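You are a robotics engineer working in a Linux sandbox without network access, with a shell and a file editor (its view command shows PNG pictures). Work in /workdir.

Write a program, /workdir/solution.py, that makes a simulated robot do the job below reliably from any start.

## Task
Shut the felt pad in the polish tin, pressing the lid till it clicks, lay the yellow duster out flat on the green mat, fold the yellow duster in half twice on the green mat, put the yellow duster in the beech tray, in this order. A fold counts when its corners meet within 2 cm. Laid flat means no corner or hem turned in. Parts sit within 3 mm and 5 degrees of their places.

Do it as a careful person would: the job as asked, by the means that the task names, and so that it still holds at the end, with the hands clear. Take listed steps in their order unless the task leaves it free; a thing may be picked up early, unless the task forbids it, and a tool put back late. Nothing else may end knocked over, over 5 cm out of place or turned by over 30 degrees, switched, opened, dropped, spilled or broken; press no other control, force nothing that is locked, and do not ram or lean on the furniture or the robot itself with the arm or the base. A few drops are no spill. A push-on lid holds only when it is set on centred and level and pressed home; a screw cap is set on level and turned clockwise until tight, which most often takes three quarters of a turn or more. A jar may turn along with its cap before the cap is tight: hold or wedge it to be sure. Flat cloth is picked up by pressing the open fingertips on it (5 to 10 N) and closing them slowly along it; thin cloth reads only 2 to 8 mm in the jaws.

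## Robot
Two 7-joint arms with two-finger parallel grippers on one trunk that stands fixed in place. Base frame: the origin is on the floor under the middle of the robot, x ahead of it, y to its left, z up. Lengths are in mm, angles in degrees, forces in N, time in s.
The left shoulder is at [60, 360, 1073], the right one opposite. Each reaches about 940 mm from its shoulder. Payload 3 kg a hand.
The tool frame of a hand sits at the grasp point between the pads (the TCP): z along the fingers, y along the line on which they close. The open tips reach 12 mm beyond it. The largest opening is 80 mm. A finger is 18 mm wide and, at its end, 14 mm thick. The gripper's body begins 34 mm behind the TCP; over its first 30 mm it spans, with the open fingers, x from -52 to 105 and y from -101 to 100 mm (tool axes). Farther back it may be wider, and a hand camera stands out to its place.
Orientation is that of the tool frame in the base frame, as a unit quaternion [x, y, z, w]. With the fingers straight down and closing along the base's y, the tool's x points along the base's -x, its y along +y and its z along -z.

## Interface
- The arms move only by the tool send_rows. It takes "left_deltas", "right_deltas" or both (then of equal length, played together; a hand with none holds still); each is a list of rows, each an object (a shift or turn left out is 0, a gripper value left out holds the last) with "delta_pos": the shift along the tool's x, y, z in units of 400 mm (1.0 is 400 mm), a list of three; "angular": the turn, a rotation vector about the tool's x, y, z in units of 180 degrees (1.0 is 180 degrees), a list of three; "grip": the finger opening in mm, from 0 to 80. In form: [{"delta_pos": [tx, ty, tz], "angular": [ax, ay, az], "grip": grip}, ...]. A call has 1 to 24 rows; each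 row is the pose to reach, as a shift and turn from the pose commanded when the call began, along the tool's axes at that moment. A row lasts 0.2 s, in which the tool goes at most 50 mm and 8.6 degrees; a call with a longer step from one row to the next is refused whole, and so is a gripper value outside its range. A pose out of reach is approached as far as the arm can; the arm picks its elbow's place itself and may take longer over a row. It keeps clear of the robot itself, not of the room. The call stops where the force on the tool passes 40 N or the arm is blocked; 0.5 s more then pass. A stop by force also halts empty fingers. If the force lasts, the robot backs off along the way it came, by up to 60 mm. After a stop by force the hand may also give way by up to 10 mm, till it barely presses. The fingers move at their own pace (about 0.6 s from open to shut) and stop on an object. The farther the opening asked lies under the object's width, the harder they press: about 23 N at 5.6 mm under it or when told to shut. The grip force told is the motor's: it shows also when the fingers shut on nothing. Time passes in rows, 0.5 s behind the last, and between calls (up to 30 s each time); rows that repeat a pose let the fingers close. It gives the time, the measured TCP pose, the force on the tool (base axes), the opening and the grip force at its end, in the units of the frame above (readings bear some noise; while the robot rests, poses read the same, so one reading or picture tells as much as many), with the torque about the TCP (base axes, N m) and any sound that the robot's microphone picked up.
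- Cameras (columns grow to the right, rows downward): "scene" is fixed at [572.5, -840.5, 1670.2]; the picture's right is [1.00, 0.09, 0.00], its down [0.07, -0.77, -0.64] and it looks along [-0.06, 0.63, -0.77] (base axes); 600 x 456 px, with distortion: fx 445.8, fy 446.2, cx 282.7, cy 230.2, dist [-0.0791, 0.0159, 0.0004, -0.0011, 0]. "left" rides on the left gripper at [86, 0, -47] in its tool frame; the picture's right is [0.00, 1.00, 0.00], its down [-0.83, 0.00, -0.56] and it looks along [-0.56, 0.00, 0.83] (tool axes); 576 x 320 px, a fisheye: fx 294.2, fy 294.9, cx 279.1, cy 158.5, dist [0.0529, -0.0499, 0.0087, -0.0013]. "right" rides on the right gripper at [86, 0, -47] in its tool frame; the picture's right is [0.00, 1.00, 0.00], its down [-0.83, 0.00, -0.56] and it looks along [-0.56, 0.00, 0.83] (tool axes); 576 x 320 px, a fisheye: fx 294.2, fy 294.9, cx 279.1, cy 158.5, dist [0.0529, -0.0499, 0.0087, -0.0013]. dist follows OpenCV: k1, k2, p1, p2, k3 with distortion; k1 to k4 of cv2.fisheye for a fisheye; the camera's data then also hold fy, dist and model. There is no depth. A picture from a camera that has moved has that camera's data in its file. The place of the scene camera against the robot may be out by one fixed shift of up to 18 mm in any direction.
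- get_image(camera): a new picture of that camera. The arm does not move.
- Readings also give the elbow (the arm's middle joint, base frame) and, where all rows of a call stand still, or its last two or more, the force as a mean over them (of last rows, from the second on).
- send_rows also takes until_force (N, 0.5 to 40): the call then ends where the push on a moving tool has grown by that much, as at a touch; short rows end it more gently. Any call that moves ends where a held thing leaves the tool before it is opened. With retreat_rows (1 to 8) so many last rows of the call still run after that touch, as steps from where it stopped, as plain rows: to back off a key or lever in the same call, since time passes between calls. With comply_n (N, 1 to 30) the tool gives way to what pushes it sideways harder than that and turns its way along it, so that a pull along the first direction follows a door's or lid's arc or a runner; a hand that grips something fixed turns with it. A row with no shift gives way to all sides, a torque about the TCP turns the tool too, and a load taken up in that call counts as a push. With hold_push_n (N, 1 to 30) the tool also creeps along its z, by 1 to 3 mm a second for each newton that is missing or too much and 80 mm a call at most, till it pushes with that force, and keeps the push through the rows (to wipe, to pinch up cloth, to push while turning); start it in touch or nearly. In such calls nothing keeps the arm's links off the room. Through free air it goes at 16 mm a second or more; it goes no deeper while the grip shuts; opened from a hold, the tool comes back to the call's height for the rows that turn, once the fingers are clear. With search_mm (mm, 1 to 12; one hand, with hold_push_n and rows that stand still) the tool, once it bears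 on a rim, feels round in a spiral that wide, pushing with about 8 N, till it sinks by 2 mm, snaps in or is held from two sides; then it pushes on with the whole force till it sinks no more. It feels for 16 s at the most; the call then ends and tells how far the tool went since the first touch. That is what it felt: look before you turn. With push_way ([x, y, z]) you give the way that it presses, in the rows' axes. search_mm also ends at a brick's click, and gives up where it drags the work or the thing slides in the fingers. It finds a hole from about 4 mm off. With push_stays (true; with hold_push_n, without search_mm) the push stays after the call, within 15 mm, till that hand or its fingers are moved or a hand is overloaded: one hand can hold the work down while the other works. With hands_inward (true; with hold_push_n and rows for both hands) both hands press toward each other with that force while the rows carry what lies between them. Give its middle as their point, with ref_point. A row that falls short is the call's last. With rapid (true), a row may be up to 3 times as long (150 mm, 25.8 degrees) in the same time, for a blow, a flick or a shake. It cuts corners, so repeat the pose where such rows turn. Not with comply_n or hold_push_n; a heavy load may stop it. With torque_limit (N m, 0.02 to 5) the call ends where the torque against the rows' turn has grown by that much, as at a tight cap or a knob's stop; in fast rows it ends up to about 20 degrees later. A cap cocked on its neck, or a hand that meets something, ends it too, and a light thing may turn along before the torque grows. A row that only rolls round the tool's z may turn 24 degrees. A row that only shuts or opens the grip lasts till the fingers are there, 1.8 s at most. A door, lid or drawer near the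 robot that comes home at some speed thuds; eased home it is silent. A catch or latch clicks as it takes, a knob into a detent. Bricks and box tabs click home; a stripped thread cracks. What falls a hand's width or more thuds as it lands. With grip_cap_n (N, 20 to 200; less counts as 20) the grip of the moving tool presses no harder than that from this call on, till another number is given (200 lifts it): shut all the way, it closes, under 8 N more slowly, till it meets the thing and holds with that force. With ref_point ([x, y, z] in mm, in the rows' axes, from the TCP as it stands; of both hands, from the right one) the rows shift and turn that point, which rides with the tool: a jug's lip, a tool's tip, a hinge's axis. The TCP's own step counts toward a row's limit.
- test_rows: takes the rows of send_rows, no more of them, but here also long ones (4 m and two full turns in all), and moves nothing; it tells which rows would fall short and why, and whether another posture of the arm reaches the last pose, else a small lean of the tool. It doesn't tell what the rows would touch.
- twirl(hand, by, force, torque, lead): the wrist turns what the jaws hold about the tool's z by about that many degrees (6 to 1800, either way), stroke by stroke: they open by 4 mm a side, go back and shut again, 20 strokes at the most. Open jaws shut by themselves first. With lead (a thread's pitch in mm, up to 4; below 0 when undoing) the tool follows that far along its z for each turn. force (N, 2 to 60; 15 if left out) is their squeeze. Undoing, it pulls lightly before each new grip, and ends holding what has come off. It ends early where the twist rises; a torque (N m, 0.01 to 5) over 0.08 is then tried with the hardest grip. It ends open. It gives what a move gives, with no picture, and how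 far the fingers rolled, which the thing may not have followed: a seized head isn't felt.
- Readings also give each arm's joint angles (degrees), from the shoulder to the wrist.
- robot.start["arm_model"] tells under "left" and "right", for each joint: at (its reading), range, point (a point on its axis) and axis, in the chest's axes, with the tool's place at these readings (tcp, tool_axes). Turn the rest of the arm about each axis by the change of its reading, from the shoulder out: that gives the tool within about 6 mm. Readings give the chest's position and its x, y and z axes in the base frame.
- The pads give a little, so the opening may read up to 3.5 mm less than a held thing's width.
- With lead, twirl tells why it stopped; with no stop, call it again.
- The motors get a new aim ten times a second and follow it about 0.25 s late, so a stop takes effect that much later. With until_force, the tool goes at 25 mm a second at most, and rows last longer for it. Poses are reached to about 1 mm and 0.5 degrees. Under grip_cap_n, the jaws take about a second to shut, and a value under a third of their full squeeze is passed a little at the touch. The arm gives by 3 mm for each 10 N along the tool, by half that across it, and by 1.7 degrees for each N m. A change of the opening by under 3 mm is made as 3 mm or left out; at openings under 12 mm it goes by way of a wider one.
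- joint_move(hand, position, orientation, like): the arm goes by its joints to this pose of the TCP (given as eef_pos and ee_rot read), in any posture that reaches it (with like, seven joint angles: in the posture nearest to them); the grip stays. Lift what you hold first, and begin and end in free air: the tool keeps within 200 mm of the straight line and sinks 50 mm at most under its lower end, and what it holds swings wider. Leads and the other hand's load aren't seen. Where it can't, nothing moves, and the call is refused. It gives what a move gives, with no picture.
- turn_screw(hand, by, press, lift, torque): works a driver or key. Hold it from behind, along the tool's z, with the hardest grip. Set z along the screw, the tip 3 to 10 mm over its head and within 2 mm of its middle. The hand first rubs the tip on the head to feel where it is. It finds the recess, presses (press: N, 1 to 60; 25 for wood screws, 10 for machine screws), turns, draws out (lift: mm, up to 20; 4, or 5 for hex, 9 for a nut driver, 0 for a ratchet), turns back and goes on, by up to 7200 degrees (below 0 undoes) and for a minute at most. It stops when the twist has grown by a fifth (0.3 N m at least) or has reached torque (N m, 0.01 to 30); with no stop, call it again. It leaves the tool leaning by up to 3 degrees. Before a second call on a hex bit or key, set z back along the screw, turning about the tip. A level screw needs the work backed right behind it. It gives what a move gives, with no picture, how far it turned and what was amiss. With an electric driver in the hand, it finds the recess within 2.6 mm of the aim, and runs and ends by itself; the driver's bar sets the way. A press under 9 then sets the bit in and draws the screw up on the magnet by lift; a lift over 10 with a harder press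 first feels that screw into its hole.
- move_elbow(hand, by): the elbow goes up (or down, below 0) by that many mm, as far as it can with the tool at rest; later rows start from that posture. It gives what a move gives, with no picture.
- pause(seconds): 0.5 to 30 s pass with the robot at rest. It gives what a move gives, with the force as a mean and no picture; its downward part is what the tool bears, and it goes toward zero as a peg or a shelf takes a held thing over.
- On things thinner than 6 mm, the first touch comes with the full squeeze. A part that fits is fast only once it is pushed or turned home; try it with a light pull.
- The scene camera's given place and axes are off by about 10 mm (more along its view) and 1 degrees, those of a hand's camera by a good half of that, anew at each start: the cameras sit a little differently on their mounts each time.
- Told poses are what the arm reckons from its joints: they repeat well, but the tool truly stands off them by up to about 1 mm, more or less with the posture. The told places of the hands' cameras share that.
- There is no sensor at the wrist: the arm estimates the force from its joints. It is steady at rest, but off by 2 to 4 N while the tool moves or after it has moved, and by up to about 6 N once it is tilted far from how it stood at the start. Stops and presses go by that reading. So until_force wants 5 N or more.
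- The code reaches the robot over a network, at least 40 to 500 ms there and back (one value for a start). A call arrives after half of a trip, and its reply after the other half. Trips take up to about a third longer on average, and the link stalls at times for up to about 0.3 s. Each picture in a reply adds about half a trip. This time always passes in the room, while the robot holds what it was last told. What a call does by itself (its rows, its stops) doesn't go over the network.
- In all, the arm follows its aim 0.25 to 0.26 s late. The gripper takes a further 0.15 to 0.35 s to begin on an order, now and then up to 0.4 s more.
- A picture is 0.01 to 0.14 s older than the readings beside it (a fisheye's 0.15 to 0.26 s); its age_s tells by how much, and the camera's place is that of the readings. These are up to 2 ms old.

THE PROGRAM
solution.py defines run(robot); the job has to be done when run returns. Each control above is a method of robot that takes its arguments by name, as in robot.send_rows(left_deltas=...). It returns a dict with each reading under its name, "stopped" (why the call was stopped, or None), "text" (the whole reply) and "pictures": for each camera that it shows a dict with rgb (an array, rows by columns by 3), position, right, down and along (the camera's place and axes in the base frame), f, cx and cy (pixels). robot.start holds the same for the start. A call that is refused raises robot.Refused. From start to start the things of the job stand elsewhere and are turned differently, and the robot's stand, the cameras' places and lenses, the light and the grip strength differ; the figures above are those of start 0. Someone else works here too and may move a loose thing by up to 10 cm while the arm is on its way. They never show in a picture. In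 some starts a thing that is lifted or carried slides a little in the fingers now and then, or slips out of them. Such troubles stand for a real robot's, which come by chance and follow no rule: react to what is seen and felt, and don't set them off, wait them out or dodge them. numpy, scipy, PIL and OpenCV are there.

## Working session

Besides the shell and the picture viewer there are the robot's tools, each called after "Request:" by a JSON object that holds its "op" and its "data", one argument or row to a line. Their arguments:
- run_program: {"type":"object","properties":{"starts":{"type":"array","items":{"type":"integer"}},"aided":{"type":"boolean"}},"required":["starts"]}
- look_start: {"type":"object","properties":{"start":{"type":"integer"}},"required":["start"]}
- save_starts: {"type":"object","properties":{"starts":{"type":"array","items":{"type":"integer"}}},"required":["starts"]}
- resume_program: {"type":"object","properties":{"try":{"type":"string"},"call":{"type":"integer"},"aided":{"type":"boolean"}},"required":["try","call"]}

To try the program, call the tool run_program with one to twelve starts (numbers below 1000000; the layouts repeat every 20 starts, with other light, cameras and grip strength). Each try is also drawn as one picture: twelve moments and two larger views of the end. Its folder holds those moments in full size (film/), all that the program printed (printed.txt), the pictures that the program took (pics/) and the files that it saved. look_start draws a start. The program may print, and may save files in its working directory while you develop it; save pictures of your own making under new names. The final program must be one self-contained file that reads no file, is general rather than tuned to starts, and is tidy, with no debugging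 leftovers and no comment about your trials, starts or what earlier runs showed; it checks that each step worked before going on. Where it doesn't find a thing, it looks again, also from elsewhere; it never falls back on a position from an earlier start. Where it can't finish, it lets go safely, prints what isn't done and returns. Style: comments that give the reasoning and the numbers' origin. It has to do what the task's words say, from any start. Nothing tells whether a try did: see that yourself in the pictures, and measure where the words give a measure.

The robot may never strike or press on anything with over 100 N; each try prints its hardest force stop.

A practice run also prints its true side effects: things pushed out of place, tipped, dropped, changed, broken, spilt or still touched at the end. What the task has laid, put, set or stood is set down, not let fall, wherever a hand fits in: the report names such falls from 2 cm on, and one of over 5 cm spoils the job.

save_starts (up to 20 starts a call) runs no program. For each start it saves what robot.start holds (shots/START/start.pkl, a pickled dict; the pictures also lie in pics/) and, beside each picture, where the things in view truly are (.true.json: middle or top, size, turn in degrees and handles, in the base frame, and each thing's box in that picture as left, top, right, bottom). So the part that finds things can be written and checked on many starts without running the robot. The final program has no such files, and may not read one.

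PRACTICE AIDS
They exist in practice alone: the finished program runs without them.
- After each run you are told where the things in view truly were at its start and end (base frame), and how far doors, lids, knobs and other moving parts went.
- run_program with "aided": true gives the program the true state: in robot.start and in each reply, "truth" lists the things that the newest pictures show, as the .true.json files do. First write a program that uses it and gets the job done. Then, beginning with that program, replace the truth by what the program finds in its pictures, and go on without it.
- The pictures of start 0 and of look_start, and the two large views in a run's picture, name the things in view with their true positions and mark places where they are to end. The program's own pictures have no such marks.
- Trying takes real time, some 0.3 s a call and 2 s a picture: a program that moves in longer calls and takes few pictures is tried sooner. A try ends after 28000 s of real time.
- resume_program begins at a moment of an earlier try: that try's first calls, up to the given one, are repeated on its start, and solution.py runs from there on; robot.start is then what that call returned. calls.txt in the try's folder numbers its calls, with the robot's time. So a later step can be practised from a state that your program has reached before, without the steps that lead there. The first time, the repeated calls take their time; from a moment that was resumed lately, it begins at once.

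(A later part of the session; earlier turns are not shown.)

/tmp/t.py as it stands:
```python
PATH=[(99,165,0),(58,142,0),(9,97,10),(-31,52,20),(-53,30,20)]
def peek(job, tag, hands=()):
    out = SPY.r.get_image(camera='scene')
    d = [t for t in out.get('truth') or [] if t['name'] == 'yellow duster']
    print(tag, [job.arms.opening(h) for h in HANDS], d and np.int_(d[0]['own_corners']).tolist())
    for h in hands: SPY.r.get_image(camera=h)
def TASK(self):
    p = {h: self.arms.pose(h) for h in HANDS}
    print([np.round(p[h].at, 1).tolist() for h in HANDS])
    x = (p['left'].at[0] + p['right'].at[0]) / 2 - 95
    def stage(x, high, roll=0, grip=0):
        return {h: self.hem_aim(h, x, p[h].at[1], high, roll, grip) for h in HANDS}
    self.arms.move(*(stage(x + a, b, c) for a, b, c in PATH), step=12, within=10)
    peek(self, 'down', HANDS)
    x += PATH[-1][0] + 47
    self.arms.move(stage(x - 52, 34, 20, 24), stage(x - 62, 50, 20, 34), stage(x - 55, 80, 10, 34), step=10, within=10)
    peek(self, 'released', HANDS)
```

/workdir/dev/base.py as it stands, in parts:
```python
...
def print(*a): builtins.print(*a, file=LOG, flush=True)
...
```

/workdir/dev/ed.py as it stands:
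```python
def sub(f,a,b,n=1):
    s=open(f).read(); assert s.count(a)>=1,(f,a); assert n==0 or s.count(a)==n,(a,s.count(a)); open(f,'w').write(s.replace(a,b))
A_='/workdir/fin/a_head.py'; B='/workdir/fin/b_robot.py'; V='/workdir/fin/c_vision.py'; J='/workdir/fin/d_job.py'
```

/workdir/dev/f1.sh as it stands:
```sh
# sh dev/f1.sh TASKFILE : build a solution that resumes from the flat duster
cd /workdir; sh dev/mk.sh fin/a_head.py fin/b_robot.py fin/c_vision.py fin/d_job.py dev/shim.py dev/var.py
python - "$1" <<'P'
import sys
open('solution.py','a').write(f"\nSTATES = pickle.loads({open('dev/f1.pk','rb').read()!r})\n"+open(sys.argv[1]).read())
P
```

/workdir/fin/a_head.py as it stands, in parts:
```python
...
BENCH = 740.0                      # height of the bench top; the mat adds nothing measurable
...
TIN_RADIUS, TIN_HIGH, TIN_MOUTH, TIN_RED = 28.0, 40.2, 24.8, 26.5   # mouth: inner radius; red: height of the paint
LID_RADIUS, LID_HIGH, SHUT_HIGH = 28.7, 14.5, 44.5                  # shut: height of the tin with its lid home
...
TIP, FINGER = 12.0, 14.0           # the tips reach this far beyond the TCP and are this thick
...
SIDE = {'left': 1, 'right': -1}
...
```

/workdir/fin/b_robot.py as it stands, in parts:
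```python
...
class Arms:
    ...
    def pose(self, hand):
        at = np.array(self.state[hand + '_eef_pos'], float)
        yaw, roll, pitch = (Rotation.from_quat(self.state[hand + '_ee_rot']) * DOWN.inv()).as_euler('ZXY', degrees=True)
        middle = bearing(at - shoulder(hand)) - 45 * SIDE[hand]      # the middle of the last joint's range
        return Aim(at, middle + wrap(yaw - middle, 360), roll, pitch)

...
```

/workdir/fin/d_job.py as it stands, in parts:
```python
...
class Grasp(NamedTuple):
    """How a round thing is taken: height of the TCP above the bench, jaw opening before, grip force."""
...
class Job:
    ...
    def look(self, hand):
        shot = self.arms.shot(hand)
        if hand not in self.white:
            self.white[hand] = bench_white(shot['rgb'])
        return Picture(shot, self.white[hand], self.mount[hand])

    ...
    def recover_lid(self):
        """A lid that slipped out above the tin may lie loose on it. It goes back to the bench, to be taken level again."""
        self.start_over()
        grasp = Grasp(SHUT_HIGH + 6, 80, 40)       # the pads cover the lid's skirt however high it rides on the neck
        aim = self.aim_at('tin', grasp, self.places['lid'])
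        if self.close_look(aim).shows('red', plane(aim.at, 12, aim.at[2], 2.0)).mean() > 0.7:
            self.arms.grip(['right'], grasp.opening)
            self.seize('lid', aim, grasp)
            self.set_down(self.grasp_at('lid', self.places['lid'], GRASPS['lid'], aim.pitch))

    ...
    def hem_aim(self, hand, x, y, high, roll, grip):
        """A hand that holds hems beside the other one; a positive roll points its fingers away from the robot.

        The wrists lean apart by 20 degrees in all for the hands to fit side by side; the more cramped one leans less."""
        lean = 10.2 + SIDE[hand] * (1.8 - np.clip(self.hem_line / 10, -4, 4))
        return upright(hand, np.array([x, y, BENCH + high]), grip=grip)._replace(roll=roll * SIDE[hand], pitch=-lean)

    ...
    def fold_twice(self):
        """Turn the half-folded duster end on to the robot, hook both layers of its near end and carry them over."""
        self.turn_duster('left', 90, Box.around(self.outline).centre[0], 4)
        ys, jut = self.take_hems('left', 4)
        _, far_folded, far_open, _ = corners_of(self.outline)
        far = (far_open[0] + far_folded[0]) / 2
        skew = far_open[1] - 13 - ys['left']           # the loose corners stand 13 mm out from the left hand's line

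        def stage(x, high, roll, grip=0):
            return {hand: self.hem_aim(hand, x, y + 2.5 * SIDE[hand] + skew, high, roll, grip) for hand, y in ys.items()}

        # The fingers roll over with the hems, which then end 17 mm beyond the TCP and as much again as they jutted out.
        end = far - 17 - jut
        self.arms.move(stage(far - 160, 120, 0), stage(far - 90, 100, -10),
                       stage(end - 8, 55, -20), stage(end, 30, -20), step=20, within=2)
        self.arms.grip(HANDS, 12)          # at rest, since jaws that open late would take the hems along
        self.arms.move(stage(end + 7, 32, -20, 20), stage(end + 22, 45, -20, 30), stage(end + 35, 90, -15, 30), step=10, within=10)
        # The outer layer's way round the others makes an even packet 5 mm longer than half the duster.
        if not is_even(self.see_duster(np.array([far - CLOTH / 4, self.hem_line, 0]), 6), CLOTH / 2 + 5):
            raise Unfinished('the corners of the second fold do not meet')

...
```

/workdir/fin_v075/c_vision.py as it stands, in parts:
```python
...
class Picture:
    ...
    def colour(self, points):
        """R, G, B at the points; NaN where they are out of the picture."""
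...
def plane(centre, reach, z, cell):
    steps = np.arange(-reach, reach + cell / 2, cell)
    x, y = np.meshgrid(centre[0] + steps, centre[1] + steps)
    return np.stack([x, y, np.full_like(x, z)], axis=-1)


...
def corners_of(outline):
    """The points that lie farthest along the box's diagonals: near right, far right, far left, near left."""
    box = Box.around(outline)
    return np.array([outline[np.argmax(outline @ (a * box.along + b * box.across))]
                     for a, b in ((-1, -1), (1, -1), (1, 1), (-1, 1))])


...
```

Request:
{"op": "run_program", "data": {
  "starts": [505,504,507,509],
  "aided": true
}}

```text
start 505: the program ran to its end; ended at 170 s after 135 calls; force stops 0; side effects: none; picture: runs/144_start505/film.png
truly, at the start (base frame, mm): polish tin middle [670.0, -219.0, 760.0], turned 33.0 degrees; felt pad middle [609.0, -334.0, 749.0], turned -135.0 degrees; red tin lid middle [762.0, -253.0, 748.0], turned 176.0 degrees; yellow duster middle [522.0, 335.0, 763.0], its own corners [[396.0, 284.0, 761.0], [358.0, 348.0, 741.0], [648.0, 390.0, 774.0], [693.0, 316.0, 761.0]], 37% lying open; green mat top [538.0, 50.0, 740.0], turned -90.0 degrees; beech tray top [443.0, -268.0, 746.0], turned -88.0 degrees; polished walnut board middle [587.0, 302.0, 750.0], turned -75.0 degrees; beech tray middle [443.0, -268.0, 753.0], turned -88.0 degrees; raised ash panel middle [563.0, 535.0, 808.0], turned -90.0 degrees; raised ash panel middle [633.0, 535.0, 808.0], turned -90.0 degrees
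truly, at the end (base frame, mm): polish tin middle [670.0, -219.0, 760.0], turned 33.0 degrees; felt pad middle [672.0, -217.0, 770.0], turned -136.0 degrees; red tin lid middle [670.0, -219.0, 778.0], turned 176.0 degrees; yellow duster middle [522.0, 335.0, 763.0], its own corners [[396.0, 284.0, 761.0], [358.0, 348.0, 741.0], [648.0, 390.0, 774.0], [693.0, 316.0, 761.0]], 37% lying open; green mat top [538.0, 50.0, 740.0], turned -90.0 degrees; beech tray top [443.0, -268.0, 746.0], turned -88.0 degrees; beech tray middle [443.0, -268.0, 753.0], turned -88.0 degrees; raised ash panel middle [563.0, 535.0, 808.0], turned -90.0 degrees; raised ash panel middle [633.0, 535.0, 808.0], turned -90.0 degrees; oak end rail middle [418.0, 510.0, 750.0], turned -91.0 degrees; oak double grooved rail middle [418.0, 580.0, 750.0], turned -88.0 degrees; polished walnut board middle [587.0, 302.0, 750.0], turned -75.0 degrees; oak end rail middle [418.0, 650.0, 750.0], turned -85.0 degrees
pad [1.9 2.  0. ] [('polish tin', None), ('felt pad', None), ('red tin lid', None)]
Trying again: test drop.
lid [-0.2 -2.2  0. ] [('polish tin', None), ('felt pad', None), ('red tin lid', None)]
Trying again: test drop.
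ok

start 504: the program ran to its end; ended at 288 s after 225 calls; force stops 0; side effects: none; picture: runs/144_start504/film.png
truly, at the start (base frame, mm): polish tin middle [816.0, -486.0, 760.0], turned -64.0 degrees; felt pad middle [892.0, -272.0, 749.0], turned 143.0 degrees; red tin lid middle [689.0, -586.0, 748.0], turned 69.0 degrees; yellow duster middle [569.0, 218.0, 755.0], its own corners [[449.0, 163.0, 741.0], [400.0, 226.0, 741.0], [692.0, 273.0, 743.0], [737.0, 203.0, 753.0]], 38% lying open; green mat top [588.0, -100.0, 740.0], turned -90.0 degrees; beech tray top [566.0, -325.0, 746.0], turned -69.0 degrees; polished walnut board middle [705.0, 117.0, 750.0], turned -109.0 degrees; raised ash panel middle [613.0, 385.0, 808.0], turned -90.0 degrees; oak end rail middle [468.0, 360.0, 750.0], turned -91.0 degrees; raised ash panel middle [683.0, 385.0, 808.0], turned -90.0 degrees; oak double grooved rail middle [468.0, 430.0, 750.0], turned -88.0 degrees
truly, at the end (base frame, mm): polish tin middle [688.0, -589.0, 760.0], turned -64.0 degrees; felt pad middle [687.0, -587.0, 770.0], turned 147.0 degrees; red tin lid middle [689.0, -584.0, 784.0], turned 67.0 degrees; yellow duster middle [569.0, 218.0, 755.0], its own corners [[449.0, 163.0, 741.0], [400.0, 226.0, 741.0], [692.0, 273.0, 743.0], [737.0, 203.0, 753.0]], 38% lying open; green mat top [588.0, -100.0, 740.0], turned -90.0 degrees; beech tray top [566.0, -325.0, 746.0], turned -69.0 degrees; raised ash panel middle [613.0, 385.0, 808.0], turned -90.0 degrees; oak end rail middle [468.0, 360.0, 750.0], turned -91.0 degrees; oak double grooved rail middle [468.0, 430.0, 750.0], turned -88.0 degrees; raised ash panel middle [683.0, 385.0, 808.0], turned -90.0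 degrees; oak end rail middle [468.0, 500.0, 750.0], turned -85.0 degrees; beech tray middle [566.0, -325.0, 753.0], turned -69.0 degrees; polished walnut board middle [705.0, 117.0, 750.0], turned -109.0 degrees
pad [-0.5  2.2  0. ] [('polish tin', None), ('felt pad', None), ('red tin lid', None)]
Trying again: test drop.
lid [1.4 5.4 0. ] [('polish tin', None), ('felt pad', None), ('red tin lid', None)]
Trying again: test drop.
Trying again: the lid is nowhere to be seen.
Trying again: the lid is nowhere to be seen.
Trying again: the lid is nowhere to be seen.
FAILED the lid is nowhere to be seen

start 507: the program ran to its end; ended at 339 s after 203 calls; force stops 0; side effects: pk lid is still touched; picture: runs/144_start507/film.png
truly, at the start (base frame, mm): polish tin middle [642.0, -272.0, 760.0], turned -67.0 degrees; felt pad middle [783.0, -170.0, 749.0], turned 77.0 degrees; red tin lid middle [829.0, -428.0, 748.0], turned -153.0 degrees; yellow duster middle [524.0, 241.0, 765.0], its own corners [[401.0, 184.0, 761.0], [354.0, 247.0, 759.0], [649.0, 301.0, 774.0], [696.0, 228.0, 761.0]], 37% lying open; green mat top [538.0, -50.0, 740.0], turned -90.0 degrees; beech tray top [449.0, -333.0, 746.0], turned -82.0 degrees; polished walnut board middle [555.0, 231.0, 750.0], turned -93.0 degrees; raised ash panel middle [633.0, 435.0, 808.0], turned -90.0 degrees; raised ash panel middle [563.0, 435.0, 808.0], turned -90.0 degrees; oak end rail middle [418.0, 410.0, 750.0], turned -91.0 degrees; oak double grooved rail middle [418.0, 480.0, 750.0], turned -88.0 degrees
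truly, at the end (base frame, mm): polish tin middle [646.0, -270.0, 760.0], turned -70.0 degrees; felt pad middle [644.0, -268.0, 770.0], turned 79.0 degrees; red tin lid middle [647.0, -271.0, 789.0], turned 11.0 degrees; yellow duster middle [524.0, 241.0, 765.0], its own corners [[401.0, 184.0, 761.0], [354.0, 247.0, 759.0], [649.0, 301.0, 774.0], [696.0, 228.0, 761.0]], 37% lying open; green mat top [538.0, -50.0, 740.0], turned -90.0 degrees; beech tray top [449.0, -333.0, 746.0], turned -82.0 degrees; beech tray middle [449.0, -333.0, 753.0], turned -82.0 degrees; raised ash panel middle [563.0, 435.0, 808.0], turned -90.0 degrees; raised ash panel middle [633.0, 435.0, 808.0], turned -90.0 degrees; oak end rail middle [418.0, 410.0, 750.0], turned -91.0 degrees; oak double grooved rail middle [418.0, 480.0, 750.0], turned -88.0 degrees; polished walnut board middle [555.0, 231.0, 750.0], turned -93.0 degrees; oak end rail middle [418.0, 550.0, 750.0], turned -85.0 degrees
pad [-1.3  2.7  0. ] [('polish tin', None), ('felt pad', None), ('red tin lid', None)]
Trying again: test drop.
lid [3.3 1.2 0. ] [('polish tin', None), ('felt pad', None), ('red tin lid', None)]
Trying again: test drop.
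Trying again: the lid is not in the jaws.
Trying again: the lid did not click.
Trying again: the lid did not click.
FAILED the lid did not click

start 509: the program ran to its end; ended at 204 s after 153 calls; force stops 0; side effects: none; picture: runs/144_start509/film.png
truly, at the start (base frame, mm): polish tin middle [825.0, -203.0, 760.0], turned 124.0 degrees; felt pad middle [878.0, -327.0, 749.0], turned 42.0 degrees; red tin lid middle [808.0, -504.0, 748.0], turned -78.0 degrees; yellow duster middle [567.0, 180.0, 759.0], its own corners [[451.0, 122.0, 741.0], [397.0, 184.0, 741.0], [690.0, 242.0, 772.0], [739.0, 171.0, 761.0]], 37% lying open; green mat top [588.0, -100.0, 740.0], turned -90.0 degrees; beech tray top [521.0, -360.0, 746.0], turned -72.0 degrees; polished walnut board middle [701.0, 149.0, 750.0], turned -95.0 degrees; raised ash panel middle [613.0, 385.0, 808.0], turned -90.0 degrees; oak end rail middle [468.0, 360.0, 750.0], turned -91.0 degrees; raised ash panel middle [683.0, 385.0, 808.0], turned -90.0 degrees; oak double grooved rail middle [468.0, 430.0, 750.0], turned -88.0 degrees
truly, at the end (base frame, mm): polish tin middle [826.0, -199.0, 760.0], turned 123.0 degrees; felt pad middle [827.0, -197.0, 770.0], turned 41.0 degrees; red tin lid middle [826.0, -199.0, 778.0], turned -63.0 degrees; yellow duster middle [567.0, 180.0, 759.0], its own corners [[451.0, 122.0, 741.0], [397.0, 184.0, 741.0], [690.0, 242.0, 772.0], [739.0, 171.0, 761.0]], 37% lying open; green mat top [588.0, -100.0, 740.0], turned -90.0 degrees; beech tray top [521.0, -360.0, 746.0], turned -72.0 degrees; raised ash panel middle [613.0, 385.0, 808.0], turned -90.0 degrees; oak end rail middle [468.0, 360.0, 750.0], turned -91.0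 degrees; oak double grooved rail middle [468.0, 430.0, 750.0], turned -88.0 degrees; raised ash panel middle [683.0, 385.0, 808.0], turned -90.0 degrees; oak end rail middle [468.0, 500.0, 750.0], turned -85.0 degrees; beech tray middle [521.0, -360.0, 753.0], turned -72.0 degrees; polished walnut board middle [701.0, 149.0, 750.0], turned -95.0 degrees
pad [ 2.  -1.7  0. ] [('polish tin', None), ('felt pad', None), ('red tin lid', None)]
Trying again: test drop.
Trying again: a move was stopped (stopped in row 1 (right hand): the held thing left the tool; the commanded pose is now the measured one).
lid [-0.3 -1.   0. ] [('polish tin', None), ('felt pad', None), ('red tin lid', None)]
Trying again: test drop.
ok
```

```bash
cd /workdir && cp final_v127.py solution.py; for s in 510 503; do echo $s; grep -n "get_image\|joint_move" runs/143_start$s/calls.txt | sed -n '36,70p' | awk '{printf "%s %s; ", $1, substr($4,1,3)}' | sed 's/[0-9]*://g'; echo; done
```

```text
510
199 get; 209 get; 217 get; 219 joi; 221 joi; 223 joi; 225 joi; 234 get; 236 get; 245 get; 258 get; 262 get; 273 get; 282 get; 284 joi; 286 joi; 288 joi; 290 joi; 306 get; 309 get; 320 get; 
503
194 get; 206 get; 216 get; 229 get; 242 get; 251 get; 253 joi; 255 joi; 257 joi; 259 joi; 268 get; 270 get; 279 get; 293 get; 296 get; 308 get; 318 get; 320 joi; 322 joi; 324 joi; 326 joi; 341 get; 344 get; 354 get; 
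```

```bash
cd /workdir && python - <<'E'
import glob,os,json
from PIL import Image, ImageDraw
im=Image.new('RGB',(7*213,4*140)); d=ImageDraw.Draw(im)
for r,s in enumerate((507,504)):
    al=sorted(glob.glob(f'runs/144_start{s}/pics/*.png'))
    k=max(i for i,f in enumerate(al) if 'scene' in f)
    fs=[f for f in al[k:] if 'right' in f][:14]
    for i,f in enumerate(fs):
        x,y=i%7*213,(2*r+i//7)*140; im.paste(Image.open(f).crop((45,0,531,320)).resize((213,140)),(x,y)); d.text((x+2,y+2),f'{s} '+os.path.basename(f)[:3],fill=(255,0,0))
im.save('viz/a.png')
E
sh dev/mk.sh fin/a_head.py fin/b_robot.py fin/c_vision.py fin/d_job.py; python dev/state.py 143:510:217:4 143:503:251:4;  cp final_v127.py solution.py
```

```text
143_start510 call ['217', '311.4'] [486. -24.   0.] 246.1 [[237, -63], [552, -59], [543, 96], [232, 90]]
143_start503 call ['251', '422.6'] [ 537. -129.    0.] 297.8 [[291, -126], [605, -123], [594, 29], [281, 26]]
```

View /workdir/viz/a.png

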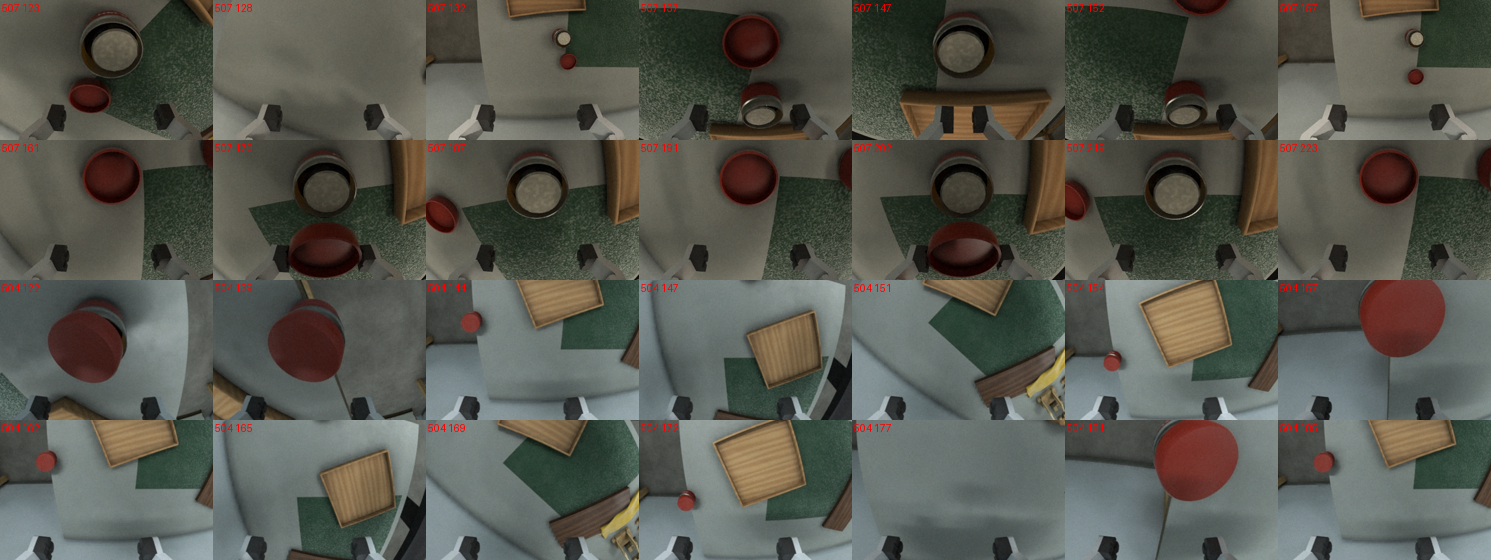

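```bash
cd /workdir && python - <<'E'
exec(open('/workdir/dev/ed.py').read())
sub(J,"grasp = Grasp(SHUT_HIGH + 6, 80, 40)       # the pads cover the lid's skirt however high it rides on the neck",
      "grasp = Grasp(TIN_HIGH + TIP + 3, 80, 40)      # the tips stay above the rim, so as not to take the tin too")
sub(J,'''        skew = far_open[1] - 13 - ys['left']           # the loose corners stand 13 mm out from the left hand's line

        def stage(x, high, roll, grip=0):
            return {hand: self.hem_aim(hand, x, y + 2.5 * SIDE[hand] + skew, high, roll, grip) for hand, y in ys.items()}
''','''        skew = far_open[1] - STAND - ys['left']        # the loose corners stand 11 mm out from the left hand's line
        lead = {'left': 0, 'right': LEAD}              # the first fold leaves its crease some 8 mm forward of the open side

        def stage(x, high, roll, grip=0):
            return {hand: self.hem_aim(hand, x + lead[hand], y + 2.5 * SIDE[hand] + skew, high, roll, grip) for hand, y in ys.items()}
''')
E
cat > dev/t_sf.py <<'E'
def TASK(self):
    self.turn_duster = lambda *a: None
    before = self.outline
    try: self.fold_twice()
    except Unfinished as t: print(t)
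    from PIL import Image
    hand = 'left' if self.arms.pose('left').at[2] > BENCH + 330 else 'right'
    p = self.look(hand); c = corners_of(before)[1:3].mean(axis=0) - 70 * X
    t = np.uint8(np.clip(np.nan_to_num(p.colour(plane(c, 110, BENCH + 5, 0.7)[:310, :310])) * 1.3, 0, 255)).copy()
    cv2.polylines(t, [np.int32(((before - c)[:, :2] + 110) / 0.7)], True, (255, 0, 0), 1)
    cv2.putText(t, f'{STAND} {LEAD}', (2, 14), 0, 0.5, (255, 255, 255), 1)
    Image.fromarray(t).save('sf.png')
E
(echo "STAND,LEAD=11,9"; cat dev/t_sf.py) > /tmp/t.py; sh dev/f1.sh /tmp/t.py
```

```text
(no output)
```

Request:
{"op": "resume_program", "data": {
  "try": "143_start510",
  "call": 217
}}

```text
start 510: the program ran to its end; ended at 364 s after 32 calls; force stops 0; side effects: none; picture: runs/145_start510/film.png
truly, at the start (base frame, mm): polish tin middle [582.0, -373.0, 760.0], turned -51.0 degrees; felt pad middle [704.0, -296.0, 749.0], turned -123.0 degrees; red tin lid middle [756.0, -383.0, 748.0], turned 90.0 degrees; yellow duster middle [467.0, 292.0, 764.0], its own corners [[344.0, 233.0, 761.0], [296.0, 299.0, 759.0], [591.0, 354.0, 770.0], [639.0, 282.0, 761.0]], 37% lying open; green mat top [488.0, 0.0, 740.0], turned -90.0 degrees; beech tray top [407.0, -306.0, 746.0], turned -89.0 degrees; beech tray middle [407.0, -306.0, 753.0], turned -89.0 degrees; polished walnut board middle [490.0, 244.0, 750.0], turned -93.0 degrees; raised ash panel middle [583.0, 485.0, 808.0], turned -90.0 degrees; raised ash panel middle [513.0, 485.0, 808.0], turned -90.0 degrees
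truly, at the end (base frame, mm): polish tin middle [581.0, -372.0, 760.0], turned -51.0 degrees; red tin lid middle [581.0, -372.0, 778.0], turned 90.0 degrees; yellow duster middle [469.0, 23.0, 745.0], its own corners [[537.0, 95.0, 748.0], [541.0, 99.0, 746.0], [543.0, 101.0, 742.0], [540.0, 94.0, 741.0]], 27% lying open; green mat top [488.0, 0.0, 740.0], turned -90.0 degrees; beech tray top [406.0, -332.0, 746.0], turned -90.0 degrees; beech tray middle [406.0, -332.0, 753.0], turned -90.0 degrees; polished walnut board middle [490.0, 244.0, 750.0], turned -93.0 degrees
```

Request:
{"op": "resume_program", "data": {
  "try": "143_start503",
  "call": 251
}}

```text
start 503: the program ran to its end; ended at 499 s after 40 calls; force stops 0; side effects: none; picture: runs/146_start503/film.png
truly, at the start (base frame, mm): polish tin middle [797.0, -227.0, 760.0], turned -96.0 degrees; felt pad middle [684.0, -434.0, 749.0], turned 109.0 degrees; red tin lid middle [732.0, -544.0, 748.0], turned -136.0 degrees; yellow duster middle [570.0, 139.0, 765.0], its own corners [[476.0, 42.0, 761.0], [407.0, 86.0, 761.0], [666.0, 239.0, 774.0], [735.0, 188.0, 761.0]], 38% lying open; green mat top [538.0, -100.0, 740.0], turned -90.0 degrees; beech tray top [509.0, -421.0, 746.0], turned -93.0 degrees; beech tray middle [509.0, -421.0, 753.0], turned -93.0 degrees; polished walnut board middle [570.0, 139.0, 750.0], turned -69.0 degrees; raised ash panel middle [563.0, 385.0, 808.0], turned -90.0 degrees; oak end rail middle [418.0, 360.0, 750.0], turned -91.0 degrees; raised ash panel middle [633.0, 385.0, 808.0], turned -90.0 degrees
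truly, at the end (base frame, mm): polish tin middle [799.0, -226.0, 760.0], turned -100.0 degrees; red tin lid middle [799.0, -226.0, 778.0], turned -139.0 degrees; yellow duster middle [522.0, -43.0, 745.0], its own corners [[590.0, 30.0, 746.0], [599.0, 30.0, 744.0], [594.0, 35.0, 742.0], [595.0, 28.0, 741.0]], 26% lying open; green mat top [538.0, -100.0, 740.0], turned -90.0 degrees; beech tray top [509.0, -437.0, 746.0], turned -90.0 degrees; beech tray middle [509.0, -437.0, 753.0], turned -90.0 degrees; polished walnut board middle [569.0, 166.0, 750.0], turned -76.0 degrees
```

```bash
cd /workdir && cp final_v127.py solution.py; python - <<'E'
import glob
from PIL import Image
fs=sorted(glob.glob('runs/14[5-9]_start*/**/sf.png',recursive=True)); print(fs)
im=Image.new('RGB',(310*len(fs),310))
for i,f in enumerate(fs): im.paste(Image.open(f),(310*i,0))
im.save('viz/a.png')
E
```

```text
['runs/145_start510/sf.png', 'runs/146_start503/sf.png']
```

View /workdir/viz/a.png

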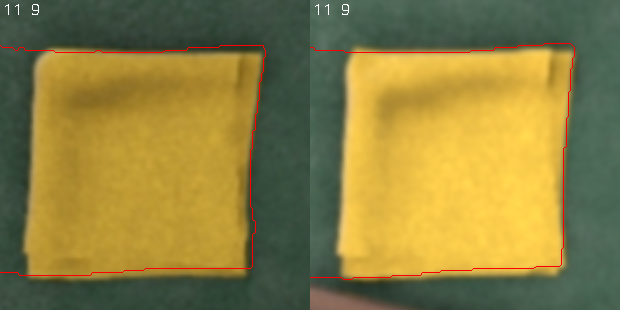

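```bash
cd /workdir && python - <<'E'
exec(open('/workdir/dev/ed.py').read())
sub(J,"skew = far_open[1] - STAND - ys['left']        #","skew = far_open[1] - 11 - ys['left']           #")
sub(J,"lead = {'left': 0, 'right': LEAD}              # the first fold leaves its crease some 8 mm forward of the open side",
      "lead = {'left': 0, 'right': 9}                 # the first fold leaves its crease about that far forward of the open side")
E
sh dev/mk.sh fin/a_head.py fin/b_robot.py fin/c_vision.py fin/d_job.py; grep -n "STAND\|LEAD" solution.py; python -m py_compile solution.py && python -m pyflakes solution.py 2>/dev/null; cp solution.py final_v147.py; diff final_v127.py solution.py | grep '^>' | cut -c1-150 | wc -l
```

```text
43
```

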